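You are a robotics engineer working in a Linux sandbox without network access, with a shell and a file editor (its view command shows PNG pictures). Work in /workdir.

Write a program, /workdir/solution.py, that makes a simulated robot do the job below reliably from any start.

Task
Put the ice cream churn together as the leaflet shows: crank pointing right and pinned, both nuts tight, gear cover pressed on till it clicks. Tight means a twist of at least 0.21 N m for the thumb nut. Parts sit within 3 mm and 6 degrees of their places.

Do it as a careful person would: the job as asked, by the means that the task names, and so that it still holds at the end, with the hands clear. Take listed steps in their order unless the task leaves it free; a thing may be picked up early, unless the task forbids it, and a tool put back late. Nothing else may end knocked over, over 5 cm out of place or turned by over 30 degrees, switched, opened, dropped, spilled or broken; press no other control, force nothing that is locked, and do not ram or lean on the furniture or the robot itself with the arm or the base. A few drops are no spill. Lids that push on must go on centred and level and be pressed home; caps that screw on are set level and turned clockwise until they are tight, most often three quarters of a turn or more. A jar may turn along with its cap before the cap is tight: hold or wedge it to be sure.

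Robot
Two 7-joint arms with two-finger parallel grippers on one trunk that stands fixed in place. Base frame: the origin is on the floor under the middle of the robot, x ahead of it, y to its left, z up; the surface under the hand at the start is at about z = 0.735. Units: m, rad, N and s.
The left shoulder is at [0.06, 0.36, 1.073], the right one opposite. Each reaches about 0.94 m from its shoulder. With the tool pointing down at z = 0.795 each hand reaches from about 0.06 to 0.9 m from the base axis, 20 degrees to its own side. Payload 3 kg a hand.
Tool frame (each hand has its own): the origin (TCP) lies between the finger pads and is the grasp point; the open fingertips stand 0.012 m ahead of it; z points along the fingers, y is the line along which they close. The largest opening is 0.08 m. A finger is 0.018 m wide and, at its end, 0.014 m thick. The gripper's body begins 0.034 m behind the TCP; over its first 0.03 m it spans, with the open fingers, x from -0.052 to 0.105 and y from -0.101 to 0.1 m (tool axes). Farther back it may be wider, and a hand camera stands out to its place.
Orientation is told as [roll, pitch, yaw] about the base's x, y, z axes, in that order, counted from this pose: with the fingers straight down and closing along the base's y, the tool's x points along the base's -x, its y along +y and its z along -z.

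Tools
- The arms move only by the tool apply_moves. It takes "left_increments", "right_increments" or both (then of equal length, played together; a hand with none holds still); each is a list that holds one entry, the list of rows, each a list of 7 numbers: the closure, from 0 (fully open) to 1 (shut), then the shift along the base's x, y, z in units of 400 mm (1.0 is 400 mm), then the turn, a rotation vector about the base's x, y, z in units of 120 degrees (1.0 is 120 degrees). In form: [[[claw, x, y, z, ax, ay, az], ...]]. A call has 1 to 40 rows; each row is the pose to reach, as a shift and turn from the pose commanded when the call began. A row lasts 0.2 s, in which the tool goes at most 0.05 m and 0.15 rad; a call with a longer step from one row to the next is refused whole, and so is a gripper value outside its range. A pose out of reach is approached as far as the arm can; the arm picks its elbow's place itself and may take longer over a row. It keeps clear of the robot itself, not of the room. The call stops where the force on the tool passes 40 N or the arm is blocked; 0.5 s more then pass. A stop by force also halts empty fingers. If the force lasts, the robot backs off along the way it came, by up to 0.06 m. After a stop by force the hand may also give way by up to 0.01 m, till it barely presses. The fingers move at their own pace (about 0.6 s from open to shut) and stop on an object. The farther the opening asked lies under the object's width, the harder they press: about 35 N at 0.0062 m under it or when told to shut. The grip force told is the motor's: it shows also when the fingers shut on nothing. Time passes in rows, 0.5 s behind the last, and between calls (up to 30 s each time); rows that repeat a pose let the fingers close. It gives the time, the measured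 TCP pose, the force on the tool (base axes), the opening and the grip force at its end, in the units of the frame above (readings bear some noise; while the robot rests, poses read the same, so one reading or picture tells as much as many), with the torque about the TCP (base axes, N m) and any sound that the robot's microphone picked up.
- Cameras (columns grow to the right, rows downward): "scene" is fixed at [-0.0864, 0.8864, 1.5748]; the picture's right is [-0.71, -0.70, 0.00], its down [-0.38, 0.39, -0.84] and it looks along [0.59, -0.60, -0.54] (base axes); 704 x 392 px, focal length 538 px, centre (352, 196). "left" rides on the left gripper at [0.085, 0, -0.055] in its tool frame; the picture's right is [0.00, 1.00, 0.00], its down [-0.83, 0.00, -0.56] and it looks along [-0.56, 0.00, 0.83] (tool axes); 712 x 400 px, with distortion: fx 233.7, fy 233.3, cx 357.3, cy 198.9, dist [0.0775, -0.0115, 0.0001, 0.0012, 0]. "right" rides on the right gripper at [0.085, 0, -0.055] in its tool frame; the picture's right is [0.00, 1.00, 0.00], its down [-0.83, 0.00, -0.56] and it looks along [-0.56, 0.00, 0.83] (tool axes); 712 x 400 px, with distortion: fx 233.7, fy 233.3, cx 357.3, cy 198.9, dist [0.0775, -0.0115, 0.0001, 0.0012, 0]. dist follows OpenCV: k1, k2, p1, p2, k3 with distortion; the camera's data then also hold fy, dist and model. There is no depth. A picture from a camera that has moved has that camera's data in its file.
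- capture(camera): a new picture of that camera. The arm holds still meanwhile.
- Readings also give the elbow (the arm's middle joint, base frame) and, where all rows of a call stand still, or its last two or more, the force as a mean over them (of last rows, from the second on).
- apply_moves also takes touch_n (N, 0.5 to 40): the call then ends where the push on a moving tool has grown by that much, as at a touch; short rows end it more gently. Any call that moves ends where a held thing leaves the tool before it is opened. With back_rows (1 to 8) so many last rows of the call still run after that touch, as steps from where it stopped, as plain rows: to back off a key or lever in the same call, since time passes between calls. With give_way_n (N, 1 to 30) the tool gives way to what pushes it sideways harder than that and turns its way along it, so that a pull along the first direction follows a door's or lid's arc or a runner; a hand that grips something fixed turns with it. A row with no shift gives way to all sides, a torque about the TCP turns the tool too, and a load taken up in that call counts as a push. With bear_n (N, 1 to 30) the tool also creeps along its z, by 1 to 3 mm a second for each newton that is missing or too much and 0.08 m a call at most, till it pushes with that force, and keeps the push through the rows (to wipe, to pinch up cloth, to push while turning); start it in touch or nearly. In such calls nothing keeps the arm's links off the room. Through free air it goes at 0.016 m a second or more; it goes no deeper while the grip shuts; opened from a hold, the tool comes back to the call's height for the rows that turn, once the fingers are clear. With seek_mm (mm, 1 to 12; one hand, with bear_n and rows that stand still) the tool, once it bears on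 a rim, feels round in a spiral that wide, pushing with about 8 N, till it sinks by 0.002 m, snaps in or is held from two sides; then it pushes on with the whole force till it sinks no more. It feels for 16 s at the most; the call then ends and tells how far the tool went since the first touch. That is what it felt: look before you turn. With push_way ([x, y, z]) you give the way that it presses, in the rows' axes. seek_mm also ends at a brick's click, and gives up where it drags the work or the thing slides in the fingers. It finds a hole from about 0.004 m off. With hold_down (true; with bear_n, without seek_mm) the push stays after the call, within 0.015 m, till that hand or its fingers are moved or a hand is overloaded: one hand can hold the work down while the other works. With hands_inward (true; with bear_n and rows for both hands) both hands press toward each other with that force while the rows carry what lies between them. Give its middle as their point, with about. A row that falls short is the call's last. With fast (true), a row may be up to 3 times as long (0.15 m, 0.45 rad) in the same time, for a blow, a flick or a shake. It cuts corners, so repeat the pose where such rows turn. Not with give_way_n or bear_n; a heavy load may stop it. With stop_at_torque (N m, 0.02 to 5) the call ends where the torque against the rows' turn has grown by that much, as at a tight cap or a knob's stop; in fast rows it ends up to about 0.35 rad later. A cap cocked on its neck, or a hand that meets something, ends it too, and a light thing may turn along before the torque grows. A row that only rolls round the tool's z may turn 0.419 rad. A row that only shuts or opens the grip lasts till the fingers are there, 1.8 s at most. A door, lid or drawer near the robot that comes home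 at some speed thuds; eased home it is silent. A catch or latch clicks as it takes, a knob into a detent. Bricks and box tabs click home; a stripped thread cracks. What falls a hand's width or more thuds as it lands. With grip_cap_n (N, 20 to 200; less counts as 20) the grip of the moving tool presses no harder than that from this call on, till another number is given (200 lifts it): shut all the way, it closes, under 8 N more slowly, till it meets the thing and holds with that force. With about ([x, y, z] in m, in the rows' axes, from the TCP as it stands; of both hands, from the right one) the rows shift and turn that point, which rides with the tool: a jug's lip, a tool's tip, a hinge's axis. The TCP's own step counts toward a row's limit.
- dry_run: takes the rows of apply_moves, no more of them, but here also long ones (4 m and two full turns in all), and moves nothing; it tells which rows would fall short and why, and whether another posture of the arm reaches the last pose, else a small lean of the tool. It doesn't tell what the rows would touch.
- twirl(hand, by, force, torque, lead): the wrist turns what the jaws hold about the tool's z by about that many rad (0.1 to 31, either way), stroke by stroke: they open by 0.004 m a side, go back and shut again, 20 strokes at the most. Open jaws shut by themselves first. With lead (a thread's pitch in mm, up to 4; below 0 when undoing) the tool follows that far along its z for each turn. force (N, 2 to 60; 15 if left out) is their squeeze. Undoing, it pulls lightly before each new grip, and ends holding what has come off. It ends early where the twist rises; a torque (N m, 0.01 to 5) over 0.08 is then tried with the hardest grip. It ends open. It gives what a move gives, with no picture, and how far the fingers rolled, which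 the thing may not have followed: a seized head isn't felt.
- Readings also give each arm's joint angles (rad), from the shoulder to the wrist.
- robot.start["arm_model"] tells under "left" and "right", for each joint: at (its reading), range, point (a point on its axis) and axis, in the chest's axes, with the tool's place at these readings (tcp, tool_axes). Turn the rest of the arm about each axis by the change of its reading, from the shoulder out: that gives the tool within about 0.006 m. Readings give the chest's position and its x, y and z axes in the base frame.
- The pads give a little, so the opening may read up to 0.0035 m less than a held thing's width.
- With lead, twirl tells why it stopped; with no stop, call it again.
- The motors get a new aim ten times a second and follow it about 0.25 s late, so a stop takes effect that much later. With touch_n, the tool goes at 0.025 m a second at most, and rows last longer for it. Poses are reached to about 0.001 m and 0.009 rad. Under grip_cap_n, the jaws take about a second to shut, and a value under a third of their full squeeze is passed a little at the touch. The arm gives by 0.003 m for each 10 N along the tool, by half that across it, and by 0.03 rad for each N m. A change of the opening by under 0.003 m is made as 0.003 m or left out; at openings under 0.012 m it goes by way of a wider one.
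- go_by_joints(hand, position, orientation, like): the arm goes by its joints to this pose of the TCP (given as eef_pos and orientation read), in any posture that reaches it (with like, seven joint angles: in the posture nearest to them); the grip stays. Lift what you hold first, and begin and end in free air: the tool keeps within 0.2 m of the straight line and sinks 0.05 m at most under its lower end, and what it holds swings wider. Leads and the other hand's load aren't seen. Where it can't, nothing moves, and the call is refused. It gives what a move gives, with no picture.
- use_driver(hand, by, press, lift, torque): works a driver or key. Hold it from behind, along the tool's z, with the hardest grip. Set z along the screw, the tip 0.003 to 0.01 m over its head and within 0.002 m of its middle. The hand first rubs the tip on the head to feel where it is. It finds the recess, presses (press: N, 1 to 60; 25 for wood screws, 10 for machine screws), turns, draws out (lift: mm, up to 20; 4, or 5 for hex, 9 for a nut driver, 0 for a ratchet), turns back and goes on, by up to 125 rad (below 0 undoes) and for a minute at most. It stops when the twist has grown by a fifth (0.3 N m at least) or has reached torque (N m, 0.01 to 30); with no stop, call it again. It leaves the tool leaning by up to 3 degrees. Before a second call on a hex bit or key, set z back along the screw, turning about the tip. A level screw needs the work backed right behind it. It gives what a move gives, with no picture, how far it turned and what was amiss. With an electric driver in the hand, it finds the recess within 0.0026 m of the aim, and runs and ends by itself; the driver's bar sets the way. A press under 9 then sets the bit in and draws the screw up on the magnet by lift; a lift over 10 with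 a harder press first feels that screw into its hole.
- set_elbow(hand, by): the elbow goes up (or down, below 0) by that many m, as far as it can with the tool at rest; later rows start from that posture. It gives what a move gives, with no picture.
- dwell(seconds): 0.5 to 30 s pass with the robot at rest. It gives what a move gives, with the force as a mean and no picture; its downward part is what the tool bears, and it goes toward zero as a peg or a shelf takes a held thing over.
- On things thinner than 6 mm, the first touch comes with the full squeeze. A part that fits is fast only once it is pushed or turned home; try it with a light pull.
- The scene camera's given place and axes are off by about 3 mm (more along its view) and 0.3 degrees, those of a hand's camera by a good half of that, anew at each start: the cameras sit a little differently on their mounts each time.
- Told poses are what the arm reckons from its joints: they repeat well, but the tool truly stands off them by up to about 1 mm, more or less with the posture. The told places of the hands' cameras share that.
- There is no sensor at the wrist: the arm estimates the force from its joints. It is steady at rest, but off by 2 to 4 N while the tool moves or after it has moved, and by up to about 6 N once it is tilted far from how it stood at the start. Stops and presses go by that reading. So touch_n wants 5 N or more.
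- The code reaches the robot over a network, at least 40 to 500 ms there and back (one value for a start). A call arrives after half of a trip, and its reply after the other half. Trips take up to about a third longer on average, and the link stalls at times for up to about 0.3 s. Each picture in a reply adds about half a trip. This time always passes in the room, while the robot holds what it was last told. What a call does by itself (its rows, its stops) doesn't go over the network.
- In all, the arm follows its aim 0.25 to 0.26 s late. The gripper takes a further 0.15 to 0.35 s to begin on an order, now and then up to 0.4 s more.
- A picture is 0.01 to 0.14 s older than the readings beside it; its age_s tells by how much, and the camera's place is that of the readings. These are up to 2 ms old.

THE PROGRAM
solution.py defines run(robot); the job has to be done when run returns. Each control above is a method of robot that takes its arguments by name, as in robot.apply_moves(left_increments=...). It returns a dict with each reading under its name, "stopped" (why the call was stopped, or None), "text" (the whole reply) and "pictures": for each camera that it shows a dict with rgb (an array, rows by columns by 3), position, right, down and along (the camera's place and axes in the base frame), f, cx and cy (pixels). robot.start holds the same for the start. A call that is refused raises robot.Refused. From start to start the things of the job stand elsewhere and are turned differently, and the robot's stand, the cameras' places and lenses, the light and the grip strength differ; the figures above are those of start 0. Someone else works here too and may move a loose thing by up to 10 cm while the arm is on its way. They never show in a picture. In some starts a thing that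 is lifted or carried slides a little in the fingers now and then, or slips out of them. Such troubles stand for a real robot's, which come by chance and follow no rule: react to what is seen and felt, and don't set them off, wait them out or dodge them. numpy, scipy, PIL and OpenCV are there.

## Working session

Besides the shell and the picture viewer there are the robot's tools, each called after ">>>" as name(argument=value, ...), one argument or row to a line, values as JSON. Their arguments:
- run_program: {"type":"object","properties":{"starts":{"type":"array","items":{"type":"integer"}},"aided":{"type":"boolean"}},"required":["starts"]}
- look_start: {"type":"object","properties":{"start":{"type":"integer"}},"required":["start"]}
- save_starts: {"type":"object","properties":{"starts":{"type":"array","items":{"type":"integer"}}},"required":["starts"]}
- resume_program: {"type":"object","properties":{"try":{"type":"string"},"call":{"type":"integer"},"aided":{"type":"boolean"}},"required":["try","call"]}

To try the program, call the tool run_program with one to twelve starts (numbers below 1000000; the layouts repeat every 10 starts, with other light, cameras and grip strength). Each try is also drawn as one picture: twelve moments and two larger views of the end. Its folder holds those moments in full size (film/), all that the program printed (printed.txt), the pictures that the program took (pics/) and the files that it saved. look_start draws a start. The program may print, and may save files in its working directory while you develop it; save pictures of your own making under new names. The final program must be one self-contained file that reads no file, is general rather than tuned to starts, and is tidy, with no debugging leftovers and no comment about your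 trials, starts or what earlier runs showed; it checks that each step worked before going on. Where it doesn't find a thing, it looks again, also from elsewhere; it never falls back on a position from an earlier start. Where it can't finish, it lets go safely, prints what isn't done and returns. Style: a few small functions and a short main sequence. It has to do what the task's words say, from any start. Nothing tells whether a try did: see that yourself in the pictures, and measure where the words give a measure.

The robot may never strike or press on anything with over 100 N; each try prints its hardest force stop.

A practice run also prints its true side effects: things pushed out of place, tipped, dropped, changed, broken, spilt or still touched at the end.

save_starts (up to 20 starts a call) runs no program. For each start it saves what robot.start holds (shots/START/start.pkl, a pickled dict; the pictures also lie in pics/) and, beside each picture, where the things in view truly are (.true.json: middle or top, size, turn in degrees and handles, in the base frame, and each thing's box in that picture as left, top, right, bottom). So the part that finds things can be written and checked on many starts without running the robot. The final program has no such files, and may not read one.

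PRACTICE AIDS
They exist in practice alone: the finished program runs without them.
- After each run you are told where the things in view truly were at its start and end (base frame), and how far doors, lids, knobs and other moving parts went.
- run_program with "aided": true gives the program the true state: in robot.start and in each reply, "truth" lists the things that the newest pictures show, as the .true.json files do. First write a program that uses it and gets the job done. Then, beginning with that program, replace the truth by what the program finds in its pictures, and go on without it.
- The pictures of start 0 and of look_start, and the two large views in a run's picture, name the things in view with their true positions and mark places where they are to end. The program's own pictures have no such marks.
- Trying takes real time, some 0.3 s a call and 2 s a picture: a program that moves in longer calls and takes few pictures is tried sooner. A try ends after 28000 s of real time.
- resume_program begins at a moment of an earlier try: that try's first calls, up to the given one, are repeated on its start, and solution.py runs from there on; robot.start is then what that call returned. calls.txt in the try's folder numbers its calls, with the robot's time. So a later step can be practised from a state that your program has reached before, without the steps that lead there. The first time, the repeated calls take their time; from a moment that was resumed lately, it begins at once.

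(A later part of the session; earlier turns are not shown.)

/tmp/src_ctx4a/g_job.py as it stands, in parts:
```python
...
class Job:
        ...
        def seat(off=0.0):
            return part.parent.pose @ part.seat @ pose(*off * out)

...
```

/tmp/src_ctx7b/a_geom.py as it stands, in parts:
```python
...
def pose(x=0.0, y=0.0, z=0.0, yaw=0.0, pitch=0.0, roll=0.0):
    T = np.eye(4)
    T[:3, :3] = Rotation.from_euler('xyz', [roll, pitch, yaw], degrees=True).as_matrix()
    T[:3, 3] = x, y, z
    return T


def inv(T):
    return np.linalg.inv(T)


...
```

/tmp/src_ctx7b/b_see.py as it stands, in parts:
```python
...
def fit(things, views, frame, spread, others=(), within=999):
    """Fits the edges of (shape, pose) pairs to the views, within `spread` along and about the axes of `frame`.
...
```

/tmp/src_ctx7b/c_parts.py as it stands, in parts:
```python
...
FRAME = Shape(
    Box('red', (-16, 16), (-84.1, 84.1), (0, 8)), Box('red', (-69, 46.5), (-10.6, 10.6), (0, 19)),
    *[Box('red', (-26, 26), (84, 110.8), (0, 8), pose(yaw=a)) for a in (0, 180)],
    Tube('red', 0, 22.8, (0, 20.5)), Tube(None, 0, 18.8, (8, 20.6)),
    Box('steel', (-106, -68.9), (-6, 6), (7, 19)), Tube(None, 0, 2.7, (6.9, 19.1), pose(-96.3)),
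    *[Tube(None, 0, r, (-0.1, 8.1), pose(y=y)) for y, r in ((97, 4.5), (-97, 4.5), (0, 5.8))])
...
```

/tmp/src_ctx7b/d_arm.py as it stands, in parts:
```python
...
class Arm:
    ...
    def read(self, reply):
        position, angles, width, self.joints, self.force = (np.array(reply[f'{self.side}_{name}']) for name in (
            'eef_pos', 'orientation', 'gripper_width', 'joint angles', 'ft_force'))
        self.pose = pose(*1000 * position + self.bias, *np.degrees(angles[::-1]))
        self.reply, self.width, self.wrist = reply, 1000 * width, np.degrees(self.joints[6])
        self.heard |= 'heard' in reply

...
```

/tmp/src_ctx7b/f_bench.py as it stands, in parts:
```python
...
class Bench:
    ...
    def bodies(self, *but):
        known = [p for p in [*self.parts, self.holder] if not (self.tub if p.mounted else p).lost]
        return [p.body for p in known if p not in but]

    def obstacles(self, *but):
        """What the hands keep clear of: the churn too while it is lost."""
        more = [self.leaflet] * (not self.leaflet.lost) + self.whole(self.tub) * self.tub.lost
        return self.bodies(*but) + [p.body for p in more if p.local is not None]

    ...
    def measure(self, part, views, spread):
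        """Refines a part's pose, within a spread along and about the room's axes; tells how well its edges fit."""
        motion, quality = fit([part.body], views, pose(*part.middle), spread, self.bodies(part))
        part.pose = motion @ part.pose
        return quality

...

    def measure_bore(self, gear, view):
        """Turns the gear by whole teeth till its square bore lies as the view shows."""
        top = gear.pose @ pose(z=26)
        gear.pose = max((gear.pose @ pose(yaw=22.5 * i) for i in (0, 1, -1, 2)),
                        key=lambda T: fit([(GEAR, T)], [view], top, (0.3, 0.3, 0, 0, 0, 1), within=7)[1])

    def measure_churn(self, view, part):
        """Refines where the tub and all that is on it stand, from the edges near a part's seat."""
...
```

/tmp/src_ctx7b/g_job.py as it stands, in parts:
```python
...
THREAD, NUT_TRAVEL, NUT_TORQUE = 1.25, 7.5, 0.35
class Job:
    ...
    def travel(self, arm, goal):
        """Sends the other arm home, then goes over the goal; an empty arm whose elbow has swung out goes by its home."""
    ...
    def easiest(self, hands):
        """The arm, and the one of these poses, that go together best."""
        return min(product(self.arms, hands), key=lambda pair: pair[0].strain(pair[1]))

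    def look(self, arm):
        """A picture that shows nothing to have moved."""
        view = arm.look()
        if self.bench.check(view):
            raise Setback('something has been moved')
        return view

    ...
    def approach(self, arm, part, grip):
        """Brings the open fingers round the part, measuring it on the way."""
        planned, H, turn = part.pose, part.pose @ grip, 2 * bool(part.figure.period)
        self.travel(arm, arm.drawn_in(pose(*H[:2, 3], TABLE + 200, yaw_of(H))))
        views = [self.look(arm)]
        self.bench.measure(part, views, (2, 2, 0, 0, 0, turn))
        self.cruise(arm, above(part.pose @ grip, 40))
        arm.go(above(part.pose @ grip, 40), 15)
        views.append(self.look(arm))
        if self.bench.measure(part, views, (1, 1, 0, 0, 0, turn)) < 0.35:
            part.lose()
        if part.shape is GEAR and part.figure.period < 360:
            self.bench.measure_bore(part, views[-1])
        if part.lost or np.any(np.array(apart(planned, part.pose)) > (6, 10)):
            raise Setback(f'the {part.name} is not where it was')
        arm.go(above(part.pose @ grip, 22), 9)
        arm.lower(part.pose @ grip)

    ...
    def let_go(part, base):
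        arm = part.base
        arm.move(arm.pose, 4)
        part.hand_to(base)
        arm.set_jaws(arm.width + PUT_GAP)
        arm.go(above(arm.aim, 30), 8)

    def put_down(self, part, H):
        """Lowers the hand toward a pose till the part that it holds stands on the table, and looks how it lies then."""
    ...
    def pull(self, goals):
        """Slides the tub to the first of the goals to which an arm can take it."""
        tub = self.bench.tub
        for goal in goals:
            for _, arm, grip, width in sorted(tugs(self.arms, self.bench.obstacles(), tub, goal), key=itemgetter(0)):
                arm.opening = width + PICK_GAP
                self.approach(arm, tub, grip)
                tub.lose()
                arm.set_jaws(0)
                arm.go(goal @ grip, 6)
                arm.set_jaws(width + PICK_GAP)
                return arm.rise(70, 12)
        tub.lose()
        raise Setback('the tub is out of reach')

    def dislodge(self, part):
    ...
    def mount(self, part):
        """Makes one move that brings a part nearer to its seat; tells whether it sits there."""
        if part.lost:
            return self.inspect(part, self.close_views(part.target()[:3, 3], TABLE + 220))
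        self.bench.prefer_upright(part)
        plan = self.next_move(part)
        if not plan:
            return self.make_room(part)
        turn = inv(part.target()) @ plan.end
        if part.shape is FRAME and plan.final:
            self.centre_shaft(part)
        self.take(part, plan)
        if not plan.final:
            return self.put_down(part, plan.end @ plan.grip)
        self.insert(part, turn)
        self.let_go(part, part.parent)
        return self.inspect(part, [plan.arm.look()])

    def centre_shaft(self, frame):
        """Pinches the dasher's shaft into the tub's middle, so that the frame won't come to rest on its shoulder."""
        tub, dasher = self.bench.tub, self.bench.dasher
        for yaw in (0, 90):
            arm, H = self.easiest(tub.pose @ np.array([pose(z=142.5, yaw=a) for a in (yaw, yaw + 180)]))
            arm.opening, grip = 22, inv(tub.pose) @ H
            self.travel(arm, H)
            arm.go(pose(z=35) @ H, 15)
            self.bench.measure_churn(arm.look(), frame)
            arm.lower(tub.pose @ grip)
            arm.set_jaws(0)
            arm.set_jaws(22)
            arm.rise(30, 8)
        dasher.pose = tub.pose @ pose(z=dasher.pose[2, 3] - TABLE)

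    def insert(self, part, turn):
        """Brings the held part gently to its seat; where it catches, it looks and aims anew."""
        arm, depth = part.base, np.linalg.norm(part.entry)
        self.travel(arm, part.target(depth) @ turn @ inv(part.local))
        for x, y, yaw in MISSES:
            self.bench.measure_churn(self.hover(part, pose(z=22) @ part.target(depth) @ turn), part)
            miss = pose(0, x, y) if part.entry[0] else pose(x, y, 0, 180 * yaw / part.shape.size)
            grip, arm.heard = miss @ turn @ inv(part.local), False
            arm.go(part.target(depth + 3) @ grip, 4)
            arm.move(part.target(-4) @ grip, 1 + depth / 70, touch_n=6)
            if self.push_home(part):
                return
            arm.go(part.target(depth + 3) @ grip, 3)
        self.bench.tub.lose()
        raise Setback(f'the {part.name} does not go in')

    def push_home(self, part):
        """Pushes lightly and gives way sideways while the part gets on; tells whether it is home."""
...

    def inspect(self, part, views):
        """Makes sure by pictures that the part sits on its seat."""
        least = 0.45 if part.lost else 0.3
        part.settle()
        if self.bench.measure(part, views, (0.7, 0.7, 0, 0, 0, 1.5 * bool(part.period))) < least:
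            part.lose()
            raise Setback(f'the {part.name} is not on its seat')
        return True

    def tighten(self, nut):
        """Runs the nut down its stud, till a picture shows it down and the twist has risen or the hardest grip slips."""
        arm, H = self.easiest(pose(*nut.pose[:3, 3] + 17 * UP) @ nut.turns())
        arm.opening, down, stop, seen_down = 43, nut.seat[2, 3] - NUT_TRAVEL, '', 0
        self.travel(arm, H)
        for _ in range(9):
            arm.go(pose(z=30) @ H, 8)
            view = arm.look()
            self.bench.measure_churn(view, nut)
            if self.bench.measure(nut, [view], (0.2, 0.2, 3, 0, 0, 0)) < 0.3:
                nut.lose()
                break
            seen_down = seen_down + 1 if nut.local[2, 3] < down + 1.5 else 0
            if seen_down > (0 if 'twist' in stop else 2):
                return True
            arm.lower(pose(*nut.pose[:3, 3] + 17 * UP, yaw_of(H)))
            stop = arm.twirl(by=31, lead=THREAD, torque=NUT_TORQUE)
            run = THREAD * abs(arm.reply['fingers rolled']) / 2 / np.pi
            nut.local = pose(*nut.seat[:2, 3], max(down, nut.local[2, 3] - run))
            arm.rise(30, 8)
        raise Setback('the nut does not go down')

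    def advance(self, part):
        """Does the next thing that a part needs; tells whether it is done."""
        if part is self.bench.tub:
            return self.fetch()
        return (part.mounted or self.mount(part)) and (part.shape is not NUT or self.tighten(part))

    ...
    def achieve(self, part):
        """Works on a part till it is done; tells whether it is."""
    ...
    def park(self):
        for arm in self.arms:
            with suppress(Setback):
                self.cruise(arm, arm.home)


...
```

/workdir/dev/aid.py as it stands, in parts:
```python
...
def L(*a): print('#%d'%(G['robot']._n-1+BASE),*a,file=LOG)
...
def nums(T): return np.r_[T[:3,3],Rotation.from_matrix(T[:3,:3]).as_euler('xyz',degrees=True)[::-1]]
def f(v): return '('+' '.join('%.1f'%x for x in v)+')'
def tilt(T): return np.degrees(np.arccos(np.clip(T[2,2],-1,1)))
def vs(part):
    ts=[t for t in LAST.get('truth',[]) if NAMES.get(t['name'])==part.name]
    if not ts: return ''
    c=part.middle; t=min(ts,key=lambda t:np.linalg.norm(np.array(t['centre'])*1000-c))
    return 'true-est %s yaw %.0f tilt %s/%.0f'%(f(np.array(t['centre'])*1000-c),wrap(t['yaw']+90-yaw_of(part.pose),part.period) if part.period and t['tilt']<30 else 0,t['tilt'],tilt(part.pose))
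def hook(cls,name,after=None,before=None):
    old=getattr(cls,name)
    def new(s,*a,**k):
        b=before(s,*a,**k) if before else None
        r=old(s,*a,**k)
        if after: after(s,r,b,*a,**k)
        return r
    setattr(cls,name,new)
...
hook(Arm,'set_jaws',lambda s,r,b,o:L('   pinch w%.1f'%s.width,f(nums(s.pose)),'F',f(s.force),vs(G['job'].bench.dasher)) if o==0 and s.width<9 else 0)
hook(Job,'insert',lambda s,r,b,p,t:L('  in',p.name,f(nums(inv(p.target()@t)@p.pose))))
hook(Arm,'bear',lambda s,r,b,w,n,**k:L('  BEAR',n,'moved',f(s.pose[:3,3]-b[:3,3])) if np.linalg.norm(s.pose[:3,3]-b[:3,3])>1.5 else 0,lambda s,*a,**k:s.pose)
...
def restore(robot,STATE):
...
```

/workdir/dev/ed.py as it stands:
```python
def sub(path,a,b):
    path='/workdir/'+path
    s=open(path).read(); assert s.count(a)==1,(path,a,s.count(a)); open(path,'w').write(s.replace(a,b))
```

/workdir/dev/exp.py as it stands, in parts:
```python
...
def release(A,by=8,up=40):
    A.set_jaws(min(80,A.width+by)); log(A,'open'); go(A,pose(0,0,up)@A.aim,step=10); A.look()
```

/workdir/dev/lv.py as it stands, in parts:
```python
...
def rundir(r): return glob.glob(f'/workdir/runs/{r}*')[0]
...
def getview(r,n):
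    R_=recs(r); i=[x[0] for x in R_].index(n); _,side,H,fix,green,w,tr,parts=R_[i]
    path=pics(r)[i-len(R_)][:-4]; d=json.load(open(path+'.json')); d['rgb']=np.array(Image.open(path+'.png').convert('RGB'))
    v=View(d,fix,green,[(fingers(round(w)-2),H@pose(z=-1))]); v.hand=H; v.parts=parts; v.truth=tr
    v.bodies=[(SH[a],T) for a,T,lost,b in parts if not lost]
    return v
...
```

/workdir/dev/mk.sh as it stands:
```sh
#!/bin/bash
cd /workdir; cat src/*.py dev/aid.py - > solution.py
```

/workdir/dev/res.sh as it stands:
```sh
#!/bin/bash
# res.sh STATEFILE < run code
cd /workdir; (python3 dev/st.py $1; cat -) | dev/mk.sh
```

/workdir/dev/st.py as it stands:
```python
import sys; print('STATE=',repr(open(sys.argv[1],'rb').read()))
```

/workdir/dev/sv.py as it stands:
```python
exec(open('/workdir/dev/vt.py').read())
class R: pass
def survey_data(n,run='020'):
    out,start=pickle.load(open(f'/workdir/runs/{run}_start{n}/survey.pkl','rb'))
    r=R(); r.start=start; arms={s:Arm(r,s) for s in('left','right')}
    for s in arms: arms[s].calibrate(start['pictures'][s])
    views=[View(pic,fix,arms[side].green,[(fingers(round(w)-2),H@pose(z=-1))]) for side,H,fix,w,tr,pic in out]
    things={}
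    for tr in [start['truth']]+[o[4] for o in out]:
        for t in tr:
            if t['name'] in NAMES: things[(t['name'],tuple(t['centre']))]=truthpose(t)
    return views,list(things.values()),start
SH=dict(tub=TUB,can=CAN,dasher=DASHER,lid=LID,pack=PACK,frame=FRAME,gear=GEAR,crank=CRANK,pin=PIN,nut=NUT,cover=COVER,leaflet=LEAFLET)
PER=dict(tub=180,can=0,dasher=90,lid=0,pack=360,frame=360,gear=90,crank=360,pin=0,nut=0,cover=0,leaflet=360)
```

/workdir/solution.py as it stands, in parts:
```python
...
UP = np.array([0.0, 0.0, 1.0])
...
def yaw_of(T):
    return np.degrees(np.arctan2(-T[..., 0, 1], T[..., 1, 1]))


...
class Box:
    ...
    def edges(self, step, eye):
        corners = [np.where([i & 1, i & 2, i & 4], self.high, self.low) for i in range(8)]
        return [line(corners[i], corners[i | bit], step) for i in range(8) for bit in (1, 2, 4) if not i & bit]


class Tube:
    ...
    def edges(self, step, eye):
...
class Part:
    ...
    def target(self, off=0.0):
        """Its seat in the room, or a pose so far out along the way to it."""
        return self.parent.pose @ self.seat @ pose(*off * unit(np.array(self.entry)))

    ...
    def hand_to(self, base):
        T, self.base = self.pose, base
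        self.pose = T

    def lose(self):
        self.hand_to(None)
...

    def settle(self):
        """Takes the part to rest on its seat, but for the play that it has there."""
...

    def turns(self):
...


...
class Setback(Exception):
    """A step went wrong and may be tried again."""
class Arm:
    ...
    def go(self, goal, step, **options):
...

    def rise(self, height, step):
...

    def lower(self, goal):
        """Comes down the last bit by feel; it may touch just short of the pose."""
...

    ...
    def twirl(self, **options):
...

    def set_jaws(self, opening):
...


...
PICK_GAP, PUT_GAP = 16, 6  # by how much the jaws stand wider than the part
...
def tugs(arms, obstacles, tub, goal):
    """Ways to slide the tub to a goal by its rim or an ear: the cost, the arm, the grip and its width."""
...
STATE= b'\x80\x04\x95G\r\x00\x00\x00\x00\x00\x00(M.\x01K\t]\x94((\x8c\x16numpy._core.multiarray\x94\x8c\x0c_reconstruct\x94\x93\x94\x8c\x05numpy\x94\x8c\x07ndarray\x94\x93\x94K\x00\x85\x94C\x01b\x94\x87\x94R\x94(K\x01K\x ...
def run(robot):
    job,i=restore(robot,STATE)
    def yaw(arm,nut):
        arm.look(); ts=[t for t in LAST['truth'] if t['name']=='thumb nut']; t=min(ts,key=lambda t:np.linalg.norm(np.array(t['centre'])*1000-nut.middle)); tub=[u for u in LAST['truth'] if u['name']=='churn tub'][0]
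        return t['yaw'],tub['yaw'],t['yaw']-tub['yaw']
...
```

```bash
cd /workdir; grep -n "fingers rolled" runs/043_start23/log.txt | cut -c1-230; grep -n "fingers rolled" runs/043_start20/log.txt | cut -c1-230; grep -h "meas nut" runs/043_start23/log.txt | cut -c1-120; grep -n -i twirl runs/043_start23/calls.txt | cut -c1-200
```

```text
93:#236     l (732.7 177.0 892.1 134.0 0.2 -0.2) F (1.1 -1.5 2.9) w41.9  {'fingers rolled': 19.373, 'strokes': 7}
96:#242     l (732.7 176.9 886.3 134.2 0.3 -0.1) F (-0.1 -0.9 2.5) w41.6  {'fingers rolled': 19.373, 'strokes': 7}
99:#248     l (731.3 178.0 889.9 -95.2 -0.1 0.0) F (-0.3 0.8 2.7) w43.0  {'fingers rolled': 15.027, 'strokes': 7}
102:#253     l (729.9 181.1 888.9 134.8 0.2 -0.1) F (1.3 -0.4 2.6) w43.7  {'fingers rolled': 19.373, 'strokes': 7}
118:#284     r (722.6 -12.9 890.9 -80.1 -0.7 -0.2) F (0.2 0.8 0.2) w41.9  {'fingers rolled': 17.628, 'strokes': 7}
121:#289     r (722.2 -13.4 887.4 -80.9 0.3 0.1) F (-1.3 -1.8 -1.7) w42.6  {'fingers rolled': 17.628, 'strokes': 7}
124:#294     r (721.8 -14.1 886.2 -80.7 -0.4 0.0) F (0.2 0.4 -0.9) w42.8  {'fingers rolled': 17.628, 'strokes': 7}
127:#299     r (722.1 -16.1 885.1 -80.9 0.7 0.0) F (0.4 0.0 -2.6) w41.6  {'fingers rolled': 14.504, 'strokes': 7}
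84:#207     l (720.1 184.5 891.0 134.1 -0.3 -0.3) F (-0.2 0.5 2.3) w41.9  {'fingers rolled': 19.373, 'strokes': 7}
87:#213     l (720.2 184.6 888.0 134.6 0.8 -0.5) F (0.8 0.2 0.8) w42.3  {'fingers rolled': 19.373, 'strokes': 7}
90:#219     l (719.2 187.1 890.0 -165.2 0.4 -0.1) F (0.2 1.2 1.1) w42.7  {'fingers rolled': 15.202, 'strokes': 7}
93:#225     l (718.3 188.5 888.1 -45.9 0.0 0.0) F (0.2 1.0 1.3) w42.0 the twist at the wrist rose to the torque ask {'fingers rolled': 6.859, 'strokes': 6}
109:#256     r (727.3 -4.9 890.5 -80.7 -0.3 0.0) F (2.6 -0.6 -0.2) w41.9  {'fingers rolled': 17.628, 'strokes': 7}
112:#261     r (727.1 -5.5 887.1 -79.8 0.0 0.6) F (1.7 2.1 0.6) w42.6  {'fingers rolled': 17.628, 'strokes': 7}
115:#266     r (726.5 -6.8 887.7 62.3 -0.1 0.0) F (1.9 -0.2 -0.7) w42.8 the twist at the wrist rose to the torque ask {'fingers rolled': 8.849, 'strokes': 6}
#13   meas nut q0.70 d (0.4 -0.2 0.0 0.0) true-est (-0.1 -0.1 -0.0) yaw 0 tilt 0/0
#16   meas nut q0.66 d (0.2 -0.3 0.0 0.0) true-est (0.2 -0.3 -0.0) yaw 0 tilt 0/0
#213   meas nut q0.74 d (0.0 1.1 0.0 -0.0) true-est (0.7 -0.4 -0.0) yaw 0 tilt 0/0
#216   meas nut q0.69 d (-0.0 0.0 0.0 -0.0) true-est (0.7 -0.4 -0.0) yaw 0 tilt 0/0
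#231   meas nut q0.59 d (-0.1 0.4 0.0 0.0) true-est (-0.1 -0.6 -0.5) yaw 0 tilt 0/0
#234   meas nut q0.59 d (0.0 -0.0 -0.2 0.0) true-est (-0.3 -0.8 -0.3) yaw 0 tilt 0/0
#240   meas nut q0.59 d (-0.0 -0.1 -0.5 -0.0) true-est (-0.8 -0.7 1.1) yaw 0 tilt 0/0
#246   meas nut q0.64 d (-0.0 -0.1 -0.8 0.0) true-est (-0.5 -1.1 0.8) yaw 0 tilt 0/0
#251   meas nut q0.66 d (-0.0 -0.1 -0.9 -0.0) true-est (-0.5 -1.3 0.9) yaw 0 tilt 0/0
#257   meas nut q0.65 d (-0.0 -0.1 -0.8 -0.0) true-est (-0.5 -1.0 0.8) yaw 0 tilt 0/0
#259   meas nut q0.73 d (0.2 -0.4 0.0 -0.0) true-est (0.8 0.2 -0.0) yaw 0 tilt 0/0
#262   meas nut q0.67 d (-0.2 0.1 0.0 -0.0) true-est (0.8 -0.0 -0.0) yaw 0 tilt 0/0
#278   meas nut q0.63 d (0.1 0.5 0.0 0.0) true-est (0.5 -1.0 -0.5) yaw 0 tilt 0/0
#282   meas nut q0.59 d (0.1 -0.1 -0.3 0.0) true-est (0.6 -1.2 -0.2) yaw 0 tilt 0/0
#287   meas nut q0.62 d (0.0 -0.1 -0.8 -0.0) true-est (-0.2 -1.7 1.1) yaw 0 tilt 0/0
#292   meas nut q0.61 d (0.0 -0.1 -0.6 -0.0) true-est (-0.2 -1.3 1.6) yaw 0 tilt 0/0
#297   meas nut q0.60 d (0.0 -0.1 -1.0 0.0) true-est (-0.2 -1.2 0.9) yaw 0 tilt 0/0
#302   meas nut q0.64 d (0.0 -0.1 -1.0 0.0) true-est (-0.0 -2.0 1.0) yaw 0 tilt 0/0
236:236 587.0 s twirl
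242:242 665.6 s twirl
248:248 747.8 s twirl
253:253 826.8 s twirl
284:284 954.8 s twirl
289:289 1027.8 s twirl
294:294 1108.2 s twirl
299:299 1183.4 s twirl
```

```bash
cd /workdir; cat dev/lv.py; for r in 041_start1 041_start3 042_start3 043_start21; do echo == $r; awk '/===== frame/{p=1} /===== nut/{p=0} p' runs/$r/log.txt | tail -22 | cut -c1-170; done
```

```text
exec(open('/workdir/dev/sv.py').read())
def rundir(r): return glob.glob(f'/workdir/runs/{r}*')[0]
def recs(r): return pickle.load(open(rundir(r)+'/views.pkl','rb'))
def pics(r): return sorted([f for f in glob.glob(rundir(r)+'/pics/*.png') if not os.path.basename(f).startswith('000')],key=lambda f:int(os.path.basename(f).split('_')[0]))
def getview(r,n):
    R_=recs(r); i=[x[0] for x in R_].index(n); _,side,H,fix,green,w,tr,parts=R_[i]
    path=pics(r)[i-len(R_)][:-4]; d=json.load(open(path+'.json')); d['rgb']=np.array(Image.open(path+'.png').convert('RGB'))
    v=View(d,fix,green,[(fingers(round(w)-2),H@pose(z=-1))]); v.hand=H; v.parts=parts; v.truth=tr
    v.bodies=[(SH[a],T) for a,T,lost,b in parts if not lost]
    return v
def show(r,ns,box=(0,0,712,400),S=1,cols=2,over=False):
    ims=[]
    for n in ns:
        v=getview(r,n); ims.append(overlay(v,v.bodies,S,box=box,maxw=2000) if over else cv2.resize(v.image[box[1]:box[3],box[0]:box[2]],None,fx=S,fy=S,interpolation=cv2.INTER_CUBIC).clip(0,255).astype(np.uint8))
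    mont(ims,'/tmp/m.png',cols)
== 041_start1
#206 ===== frame t=458 cpu 87
#206 take frame right (866.1 -202.6 753.9 2.6 -12.0 0.0) -> (687.1 82.4 881.8 0.5 -12.0 0.0) cpu 93
#211   meas frame q0.80 d (0.4 -0.4 0.0 -0.1) true-est (-2.4 -1.5 -0.3) yaw 0 tilt 0/0
#214   meas frame q0.67 d (-0.3 -0.6 0.0 0.1) true-est (-2.0 -0.8 -0.3) yaw 0 tilt 0/0
#218   took w21.8
#222   held frame q0.65 d (-0.2 -0.0 -0.8 0.1 -0.0 0.3) true-est (-2.3 0.2 0.6) yaw 0 tilt 0/0
#222   churn d (-0.5 1.2 0.1) true-est (-1.3 -1.0 -0.2) yaw 0
#224     r (686.8 83.9 883.7 0.3 -12.4 -0.1) F (-2.5 -2.0 -1.6) w21.8 TOUCH 
#225   in frame (0.4 0.1 1.4 -0.2 -1.8 -0.2)
#229   meas frame q0.41 d (-0.3 0.3 0.0 0.2) true-est (-3.3 0.2 -0.3) yaw 0 tilt 4/0
== 041_start3
#170 ===== frame t=351 cpu 77
#170 take frame right (884.6 -142.4 753.0 -175.4 30.0 -0.0) -> (686.8 82.1 880.9 177.7 30.0 0.0) cpu 82
#176   meas frame q0.67 d (1.0 1.5 0.0 0.2) true-est (-2.6 -2.0 -0.3) yaw 0 tilt 0/0
#179   meas frame q0.65 d (-0.2 -0.2 0.0 0.1) true-est (-2.5 -1.8 -0.3) yaw 0 tilt 0/0
#183   took w22.0
#187   held frame q0.55 d (0.1 -0.2 -0.3 -0.1 -0.1 0.0) true-est (-2.3 -1.2 1.1) yaw 0 tilt 0/0
#187   churn d (0.1 1.5 -0.1) true-est (-0.9 -1.0 -0.2) yaw 0
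#189     r (686.0 83.9 882.5 177.7 30.5 0.2) F (0.1 1.6 -1.6) w22.0 TOUCH 
#190   in frame (-0.0 0.5 1.5 0.3 -2.0 -0.5)
#194   meas frame q0.52 d (0.0 -0.1 0.0 -0.1) true-est (-2.8 -1.1 -0.3) yaw 0 tilt 5/0
== 042_start3
#170 ===== frame t=351 cpu 5
#175   churn d (-0.6 0.1 -0.1) true-est (-0.2 0.4 -0.2) yaw 0
#177    pinch w6.5 (726.7 80.2 877.6 -2.2 -0.3 -0.1) F (-0.9 -0.8 5.3) true-est (1.8 -0.1 1.0) yaw 1 tilt 0/0
#183   churn d (0.2 0.0 0.1) true-est (-0.4 0.4 -0.2) yaw 0
#185    pinch w6.5 (727.4 81.6 877.7 -92.3 -0.4 -0.2) F (-0.1 -2.0 1.6) true-est (0.6 0.9 1.0) yaw 1 tilt 0/0
#187 take frame right (884.6 -142.4 753.0 -175.4 30.0 -0.0) -> (686.8 82.1 880.9 177.7 30.0 0.0) cpu 11
#192   meas frame q0.66 d (1.1 1.6 0.0 0.2) true-est (-2.8 -2.1 -0.3) yaw 0 tilt 0/0
#195   meas frame q0.59 d (-0.2 -0.6 0.0 0.1) true-est (-2.6 -1.5 -0.3) yaw 0 tilt 0/0
#199   took w22.0
#203   held frame q0.55 d (0.5 -0.3 -0.2 0.1 -0.1 -0.0) true-est (-2.4 -1.1 0.2) yaw 0 tilt 0/0
#203   churn d (0.5 1.6 -0.1) true-est (-0.9 -1.2 -0.2) yaw 0
#205     r (686.3 84.5 882.4 177.8 30.6 0.2) F (1.6 0.7 -2.8) w22.0 TOUCH 
#209   OFFSET (-1.0 -0.3 -2.9)
#209   held frame q0.56 d (0.0 -0.1 -0.1 0.1 0.0 0.0) true-est (-2.2 -1.1 0.8) yaw 0 tilt 1/1
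#209   churn d (0.0 -0.1 0.0) true-est (-1.0 -1.1 -0.2) yaw 0
#212   in frame (0.0 -0.3 -0.4 0.3 -0.3 0.1)
#216   meas frame q0.63 d (0.5 0.1 0.0 0.0) true-est (-2.5 -1.0 -0.3) yaw 0 tilt 0/0
== 043_start21
#198   churn d (1.5 -0.6 0.3) true-est (-0.5 0.9 -0.2) yaw -0
#200     r (689.9 80.9 884.1 -2.9 -12.5 0.2) F (1.5 -1.1 -3.1) w21.8 TOUCH 
#201   BEAR 8 moved (-1.1 0.9 -1.6)
#204   OFFSET (-0.6 -1.2 -2.4)
#204   held frame q0.61 d (0.2 -0.1 -0.2 0.1 -0.0 -0.0) true-est (-2.3 0.9 1.4) yaw 0 tilt 1/1
#204   churn d (-0.1 0.2 -0.1) true-est (-0.4 0.7 -0.2) yaw -0
#206     r (689.9 81.5 883.7 -3.0 -12.3 -0.1) F (-0.4 -0.5 -0.7) w21.8 TOUCH 
#210   held frame q0.62 d (0.1 0.0 -0.1 0.0 -0.1 -0.0) true-est (-1.8 0.2 0.7) yaw 0 tilt 1/1
#210   churn d (0.1 -0.2 0.1) true-est (-0.5 0.9 -0.2) yaw -0
#212     r (690.4 81.5 898.2 -2.0 -12.1 -0.5) F (1.9 -0.1 -1.5) w21.8 TOUCH 
#213   BEAR 8 moved (-0.5 0.5 -7.3)
#217   held frame q0.68 d (0.3 0.2 -0.2 0.3 -0.7 -0.5) true-est (-2.9 0.6 1.6) yaw -0 tilt 0/0
#217   churn d (0.1 -0.1 -0.2) true-est (-0.5 1.0 -0.2) yaw 0
#219     r (688.6 80.9 901.5 -4.0 -11.8 0.3) F (0.7 0.0 -2.9) w21.8 TOUCH 
#220   BEAR 8 moved (-1.3 1.2 -8.3)
#221   BEAR 8 moved (0.0 0.3 -3.2)
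#225   held frame q0.67 d (-0.1 -0.0 0.0 -0.0 -2.3 0.2) true-est (-2.9 0.4 0.9) yaw 1 tilt 1/1
#225   churn d (-0.1 0.3 0.2) true-est (-0.5 0.8 -0.2) yaw -0
#227     r (688.9 82.1 881.6 -2.9 -9.4 0.5) F (1.2 -1.8 -2.5) w21.8 TOUCH 
#228   in frame (-0.2 1.1 -0.8 0.1 -1.4 -0.3)
#232   OFFSET (-0.1 -1.0 -2.3)
#232   meas frame q0.59 d (-1.0 -0.7 0.0 -0.1) true-est (-1.8 0.7 -0.3) yaw -0 tilt 0/0
```

```bash
cd /workdir; cat dev/sv.py | head -30; cat > /tmp/lev.py <<'EOF'
exec(open('/workdir/dev/lv.py').read())
import re,sys
runs=['041_start1','041_start3','041_start5','041_start12','042_start3','043_start20','043_start21','043_start23','043_start24','043_start26','043_start27']
for r in runs:
    lines=open(rundir(r)+'/log.txt').read().split('\n')
    i=[k for k,l in enumerate(lines) if '  in frame' in l][-1]
    l=[x for x in lines[i:] if 'meas frame' in x][0]; n=int(l.split()[0][1:])
    v=getview(r,n)
    tub=[T for a,T,lost,b in v.parts if a=='tub'][0]
    F=tub@pose(z=128)
    others=[(SH[a],T) for a,T,lost,b in v.parts if not lost and a!='frame']
    m0,q0=fit([(FRAME,F)],[v],F,(0.7,0.7,0,0,0,1.5),others)
    F0=m0@F
    m1,q1=fit([(FRAME,F0)],[v],F0@pose(-26),(0.7,0.7,0,0,3,1),others)
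    C=F0@pose(-26)@pose(pitch=-4.5)@pose(26)
    m2,q2=fit([(FRAME,C)],[v],C,(0.7,0.7,0,0,0,1.5),others)
    C=F0@pose(26)@pose(pitch=4.5)@pose(-26)
    m3,q3=fit([(FRAME,C)],[v],C,(0.7,0.7,0,0,0,1.5),others)
    e=Rotation.from_matrix((inv(F0)@m1@F0)[:3,:3]).as_euler('xyz',degrees=True)
    print(r,n,'flat %.2f free %.2f pitch %.1f  cocked- %.2f cocked+ %.2f'%(q0,q1,e[1],q2,q3),l[-8:])
EOF
export OMP_NUM_THREADS=1 OPENBLAS_NUM_THREADS=1; python3 /tmp/lev.py
```

```text
exec(open('/workdir/dev/vt.py').read())
class R: pass
def survey_data(n,run='020'):
    out,start=pickle.load(open(f'/workdir/runs/{run}_start{n}/survey.pkl','rb'))
    r=R(); r.start=start; arms={s:Arm(r,s) for s in('left','right')}
    for s in arms: arms[s].calibrate(start['pictures'][s])
    views=[View(pic,fix,arms[side].green,[(fingers(round(w)-2),H@pose(z=-1))]) for side,H,fix,w,tr,pic in out]
    things={}
    for tr in [start['truth']]+[o[4] for o in out]:
        for t in tr:
            if t['name'] in NAMES: things[(t['name'],tuple(t['centre']))]=truthpose(t)
    return views,list(things.values()),start
SH=dict(tub=TUB,can=CAN,dasher=DASHER,lid=LID,pack=PACK,frame=FRAME,gear=GEAR,crank=CRANK,pin=PIN,nut=NUT,cover=COVER,leaflet=LEAFLET)
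PER=dict(tub=180,can=0,dasher=90,lid=0,pack=360,frame=360,gear=90,crank=360,pin=0,nut=0,cover=0,leaflet=360)
041_start1 229 flat 0.41 free 0.63 pitch -3.3  cocked- 0.55 cocked+ 0.20 tilt 4/0
041_start3 194 flat 0.52 free 0.63 pitch -4.4  cocked- 0.63 cocked+ 0.47 tilt 5/0
041_start5 193 flat 0.69 free 0.69 pitch -0.1  cocked- 0.46 cocked+ 0.29 tilt 0/0
041_start12 223 flat 0.64 free 0.66 pitch 0.4  cocked- 0.44 cocked+ 0.20 tilt 0/0
042_start3 216 flat 0.63 free 0.63 pitch 0.1  cocked- 0.56 cocked+ 0.50 tilt 0/0
043_start20 180 flat 0.61 free 0.61 pitch -0.1  cocked- 0.38 cocked+ 0.19 tilt 0/0
043_start21 232 flat 0.58 free 0.61 pitch 0.5  cocked- 0.46 cocked+ 0.24 tilt 0/0
043_start23 209 flat 0.63 free 0.64 pitch 0.1  cocked- 0.37 cocked+ 0.17 tilt 0/0
043_start24 180 flat 0.69 free 0.69 pitch 0.0  cocked- 0.45 cocked+ 0.21 tilt 0/0
043_start26 212 flat 0.68 free 0.69 pitch 0.3  cocked- 0.46 cocked+ 0.23 tilt 0/0
043_start27 209 flat 0.61 free 0.63 pitch 0.4  cocked- 0.42 cocked+ 0.19 tilt 0/0
```

```bash
cd /workdir; cat > /tmp/lev2.py <<'EOF'
exec(open('/workdir/dev/lv.py').read())
runs=['041_start1','041_start3','041_start5','041_start12','042_start3','043_start20','043_start21','043_start23','043_start24','043_start26','043_start27']
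rng=np.random.default_rng(1)
for r in runs:
    lines=open(rundir(r)+'/log.txt').read().split('\n')
    i=[k for k,l in enumerate(lines) if '  in frame' in l][-1]
    l=[x for x in lines[i:] if 'meas frame' in x][0]; n=int(l.split()[0][1:])
    v=getview(r,n)
    tub=[T for a,T,lost,b in v.parts if a=='tub'][0]
    others=[(SH[a],T) for a,T,lost,b in v.parts if not lost and a!='frame']
    out=[]
    for k in range(6):
        F0=tub@pose(*rng.normal(size=2)*0.7*(k>0),128+rng.normal()*0.3*(k>0),rng.normal()*0.5*(k>0))
        m1,q1=fit([(FRAME,F0)],[v],F0@pose(-26),(1,1,0,0,3,1.5),others)
        out.append('%.1f(%.2f)'%(np.degrees(np.arccos(m1[2,2].clip(-1,1))),q1))
    print(r,n,*out,l[-8:])
EOF
export OMP_NUM_THREADS=1 OPENBLAS_NUM_THREADS=1; python3 /tmp/lev2.py; cat dev/ed.py
```

```text
041_start1 229 3.3(0.63) 3.4(0.65) 3.3(0.63) 3.4(0.65) 3.5(0.65) 3.1(0.60) tilt 4/0
041_start3 194 4.4(0.63) 3.4(0.58) 4.3(0.62) 4.4(0.63) 4.4(0.63) 4.4(0.63) tilt 5/0
041_start5 193 0.1(0.69) 0.0(0.67) 0.3(0.72) 0.2(0.71) 0.1(0.69) 0.1(0.67) tilt 0/0
041_start12 223 0.4(0.66) 0.3(0.66) 0.1(0.71) 0.2(0.68) 0.5(0.62) 0.5(0.61) tilt 0/0
042_start3 216 0.1(0.63) 0.1(0.63) 0.0(0.63) 0.0(0.63) 0.1(0.63) 0.0(0.62) tilt 0/0
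043_start20 180 0.1(0.61) 0.3(0.63) 0.1(0.62) 0.1(0.62) 0.1(0.61) 0.1(0.61) tilt 0/0
043_start21 232 0.5(0.61) 0.6(0.58) 0.9(0.61) 0.1(0.68) 0.4(0.63) 0.8(0.55) tilt 0/0
043_start23 209 0.1(0.64) 0.2(0.67) 0.2(0.61) 0.1(0.67) 0.1(0.66) 0.0(0.65) tilt 0/0
043_start24 180 0.0(0.69) 0.1(0.67) 0.2(0.71) 0.3(0.72) 0.1(0.67) 0.0(0.69) tilt 0/0
043_start26 212 0.3(0.69) 0.2(0.70) 0.0(0.73) 0.4(0.68) 0.4(0.68) 0.2(0.71) tilt 0/0
043_start27 209 0.7(0.62) 0.2(0.69) 0.6(0.63) 0.8(0.59) 0.5(0.61) 0.1(0.70) tilt 0/0
def sub(path,a,b):
    path='/workdir/'+path
    s=open(path).read(); assert s.count(a)==1,(path,a,s.count(a)); open(path,'w').write(s.replace(a,b))
```

```bash
cd /workdir; cat > /tmp/e1.py <<'EOF'
exec(open('/workdir/dev/ed.py').read())
g='src/g_job.py'
sub(g,"""            raise Setback(f'the {part.name} is not where it was')
        arm.go(above""","""            raise Setback(f'the {part.name} does not lie as planned')
        arm.go(above""")
sub(g,"""        tub = self.bench.tub
        for goal in goals:
            for _, arm, grip, width in sorted(tugs(self.arms, self.bench.obstacles(), tub, goal), key=itemgetter(0)):
                arm.opening = width + PICK_GAP
                self.approach(arm, tub, grip)
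                tub.lose()
                arm.set_jaws(0)
                arm.go(goal @ grip, 6)
                arm.set_jaws(width + PICK_GAP)
                return arm.rise(70, 12)
        tub.lose()
        raise Setback('the tub is out of reach')
""","""        tub, obstacles = self.bench.tub, self.bench.obstacles()
        ways = [(i, *way) for i, goal in enumerate(goals) for way in tugs(self.arms, obstacles, tub, goal)]
        if not ways:
            tub.lose()
            raise Setback('the tub is out of reach')
        i, _, arm, grip, width = min(ways, key=itemgetter(0, 1))
        arm.opening = width + PICK_GAP
        self.approach(arm, tub, grip)
        tub.lose()
        arm.set_jaws(0)
        arm.go(goals[i] @ grip, 6)
        arm.set_jaws(width + PICK_GAP)
        arm.rise(70, 12)
""")
sub(g,"""        if not plan.final:
            return self.put_down(part, plan.end @ plan.grip)
        self.insert(part, turn)
        self.let_go(part, part.parent)
        return self.inspect(part, [plan.arm.look()])
""","""        return self.insert(part, turn) if plan.final else self.put_down(part, plan.end @ plan.grip)
""")
sub(g,"pose(z=142.5, yaw=a)","pose(z=144, yaw=a)")
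sub(g,"""            if self.push_home(part):
                return
""","""            if self.push_home(part) and self.release(part):
                return True
""")
sub(g,"""    def inspect(self, part, views):
""","""    def release(self, part):
        \"\"\"Lets go of a part on its seat and looks at it; takes the frame again if that has come to rest cocked.\"\"\"
        arm, H = part.base, part.base.pose
        self.let_go(part, part.parent)
        view = arm.look()
        if part.shape is not FRAME or self.bench.sits_level(part, view):
            return self.inspect(part, [view])
        arm.lower(H)
        arm.set_jaws(0)
        part.hand_to(arm)
        return False

    def inspect(self, part, views):
""")
a=open('/workdir/'+g).read(); i=a.index("    def tighten(self, nut):"); j=a.index("    def advance(self, part):")
open('/workdir/'+g,'w').write(a[:i]+'''    def tighten(self, nut):
        """Runs the nut down its stud, and then on with the hardest squeeze till the twist rises or the pads slip."""
        arm, H = self.easiest(pose(*nut.pose[:3, 3] + 17 * UP) @ nut.turns())
        arm.opening, lowest, hard_calls = 43, nut.seat[2, 3] - NUT_TRAVEL, 0
        self.travel(arm, H)
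        for _ in range(9):
            arm.go(pose(z=30) @ H, 8)
            view = arm.look()
            self.bench.measure_churn(view, nut)
            if self.bench.measure(nut, [view], (0.2, 0.2, 3, 0, 0, 0)) < 0.3:
                nut.lose()
                break
            down = nut.local[2, 3] < lowest + 1.5
            arm.lower(pose(*nut.pose[:3, 3] + 17 * UP, yaw_of(H)))
            stop = arm.twirl(by=31, lead=THREAD, torque=NUT_TORQUE, force=60 if down else 15)
            run = THREAD * abs(arm.reply['fingers rolled']) / 2 / np.pi
            nut.local = pose(*nut.seat[:2, 3], max(lowest, nut.local[2, 3] - run))
            arm.rise(30, 8)
            hard_calls += down
            if down and 'twist' in stop or hard_calls > 1:
                return True
        raise Setback('the nut does not go down')

'''+a[j:])
sub('src/f_bench.py',"""    def measure_bore(self""","""    def sits_level(self, frame, view):
        \"\"\"Whether the frame lies flat on the tub's ears, rather than tipped on their near edges.\"\"\"
        frame.settle()
        motion, _ = fit([frame.body], [view], frame.pose @ pose(-26), (1, 1, 0, 0, 3, 1.5), self.bodies(frame))
        frame.pose = motion @ frame.pose
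        return motion[2, 2] > np.cos(np.radians(2))

    def measure_bore(self""")
sub('dev/aid.py',"hook(Job,'insert',lambda s,r,b,p,t:L('  in',p.name,f(nums(inv(p.target()@t)@p.pose))))",
"hook(Job,'insert',None,lambda s,p,t:G.update(turn=t))\nhook(Job,'release',None,lambda s,p:L('  in',p.name,f(nums(inv(p.target()@G['turn'])@p.pose))))\nhook(Bench,'sits_level',lambda s,r,b,p,v:L('  level' if r else 'COCKED','%.1f'%tilt(p.pose),vs(p)))")
EOF
python3 /tmp/e1.py; bash dev/mk.sh </dev/null; python3 -c "import ast;ast.parse(open('solution.py').read())"; awk 'length>125' src/*.py | wc -l; awk 'length>120' src/*.py | wc -l; cat dev/near.py; cat dev/sum.py
```

```text
8
19
import glob,re,sys,numpy as np
for pre in sys.argv[1:]:
  for d in sorted(glob.glob('/workdir/runs/%s*'%pre)):
    L=open(d+'/log.txt').read().split('\n'); out=[]; n={}
    for l in L:
        m=re.search(r'held (\w+) q(\S+)',l)
        if m: n.setdefault(m.group(1),[]).append(float(m.group(2)))
        if re.search('RECOVER|SHOVE|PUT DOWN|LEAN|CHECK|LOST',l): out.append(l[:110])
    print(d[14:],'tries:',' '.join('%s%d(%.2f)'%(k,len(v),min(v)) for k,v in n.items()))
    print('   low q:',[ (m.group(1),m.group(2),m.group(3)) for l in L for m in [re.search(r'(#\d+) +meas (\w+) q(\S+)',l)] if m and float(m.group(3))<0.48])
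    print('   twirls:',' '.join(('T' if 'twist' in l else '')+re.search(r"rolled': ([-\d]+)",l).group(1) if 'rolled' in l else '|' for l in L if 'rolled' in l or '===== nut' in l))
    print('   in frame',[l.split('in frame')[1] for l in L if 'in frame' in l])
    for o in out: print('     ',o)
# summary of runs: python3 dev/sum.py RUNPREFIX
import sys,glob,re
for d in sorted(glob.glob('/workdir/runs/'+sys.argv[1]+'*')):
    print('##',d.split('/')[-1])
    try: lines=open(d+'/log.txt').read().split('\n')
    except Exception: continue
    for l in lines:
        bad=any(k in l for k in ('RECOVER','CHECK','PUT DOWN','OFFSET','LOST','limit','left the','reach','blocked','heard','UNTWIST','LAID')) and 'snap' not in l
        m=re.search(r'q(\d\.\d+)',l)
        if m and float(m.group(1))<0.4: bad=True
        m=re.search(r'true-est \(([^)]*)\) yaw (\S+) tilt (\d+)/(\d+)',l)
        if m and (max(abs(float(x)) for x in m.group(1).split())>float(sys.argv[2] if len(sys.argv)>2 else 2.6) or abs(int(m.group(3))-int(m.group(4)))>2) and not ('crank' in l and 'tilt 4' in l): bad=True
        m=re.search(r'held \w+ q\S+ d \(([^)]*)\)',l)
        if m and max(abs(float(x)) for x in m.group(1).split())>1.8: bad=True
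        if bad: print(l[:150].replace('<run_path>.Setback: ',''))
    print('   bears:',sum('BEAR 8' in l for l in lines),'hovers:',sum(' held ' in l for l in lines),'last',[l for l in lines if '=====' in l][-1])
```

```bash
cd /workdir; ls runs/041_start3/state_*; bash dev/res.sh runs/041_start3/state_170.pkl <<'EOF'
def run(robot):
    job,i=restore(robot,STATE)
    Job.centre_shaft=lambda *a:None
    job.bench.parts[6].catch=3
    for part in job.bench.parts[i:9]:
        if not job.achieve(part): print('Not done',part.name); break
    job.park()
EOF
```

```text
runs/041_start3/state_0.pkl
runs/041_start3/state_10.pkl
runs/041_start3/state_104.pkl
runs/041_start3/state_125.pkl
runs/041_start3/state_147.pkl
runs/041_start3/state_170.pkl
runs/041_start3/state_194.pkl
runs/041_start3/state_243.pkl
runs/041_start3/state_255.pkl
runs/041_start3/state_277.pkl
runs/041_start3/state_306.pkl
runs/041_start3/state_361.pkl
runs/041_start3/state_366.pkl
runs/041_start3/state_39.pkl
runs/041_start3/state_460.pkl
runs/041_start3/state_471.pkl
runs/041_start3/state_476.pkl
runs/041_start3/state_51.pkl
runs/041_start3/state_569.pkl
runs/041_start3/state_580.pkl
runs/041_start3/state_585.pkl
runs/041_start3/state_60.pkl
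runs/041_start3/state_676.pkl
runs/041_start3/state_687.pkl
runs/041_start3/state_82.pkl
```

>>> resume_program(
  try="041_start3",
  call=170,
  aided=true,
)

```text
start 3: the program ran to its end; ended at 940 s after 163 calls; force stops 0; side effects: none; picture: runs/045_start3/film.png
truly, at the start (base frame, m): churn tub middle [0.811, 0.107, 0.809], turned -87.0 degrees; cream can middle [0.849, 0.307, 0.784], turned -103.0 degrees; churn dasher middle [0.838, 0.414, 0.799], turned -94.0 degrees; can lid middle [0.733, 0.304, 0.746], turned -111.0 degrees; freezer pack middle [0.752, 0.45, 0.79], turned -101.0 degrees; freezer pack middle [0.608, 0.426, 0.79], turned -87.0 degrees; gear frame middle [0.894, -0.142, 0.745], turned -85.0 degrees; drive gear middle [0.707, -0.264, 0.748], turned -77.0 degrees; churn crank middle [0.723, -0.138, 0.747], turned -108.0 degrees; crank pin middle [0.625, -0.065, 0.753], turned -90.0 degrees; thumb nut middle [0.574, 0.191, 0.744], turned -96.0 degrees; thumb nut middle [0.68, 0.179, 0.744], turned -118.0 degrees; gear cover middle [0.6, -0.22, 0.747], turned -59.0 degrees
truly, at the end (base frame, m): churn tub middle [0.727, 0.08, 0.809], turned -92.0 degrees; cream can middle [0.728, 0.08, 0.798], turned -119.0 degrees; churn dasher middle [0.729, 0.08, 0.817], turned -92.0 degrees; can lid middle [0.729, 0.08, 0.851], turned -73.0 degrees; freezer pack middle [0.677, 0.083, 0.804], turned 92.0 degrees; freezer pack middle [0.778, 0.079, 0.804], turned -92.0 degrees; gear frame middle [0.697, 0.082, 0.873], turned -92.0 degrees; drive gear middle [0.707, -0.264, 0.748], turned -77.0 degrees; churn crank middle [0.723, -0.138, 0.747], turned -108.0 degrees; crank pin middle [0.625, -0.065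, 0.753], turned -90.0 degrees; thumb nut middle [0.731, 0.177, 0.88], turned -102.0 degrees; thumb nut middle [0.724, -0.017, 0.88], turned 152.0 degrees; gear cover middle [0.6, -0.22, 0.747], turned -59.0 degrees
```

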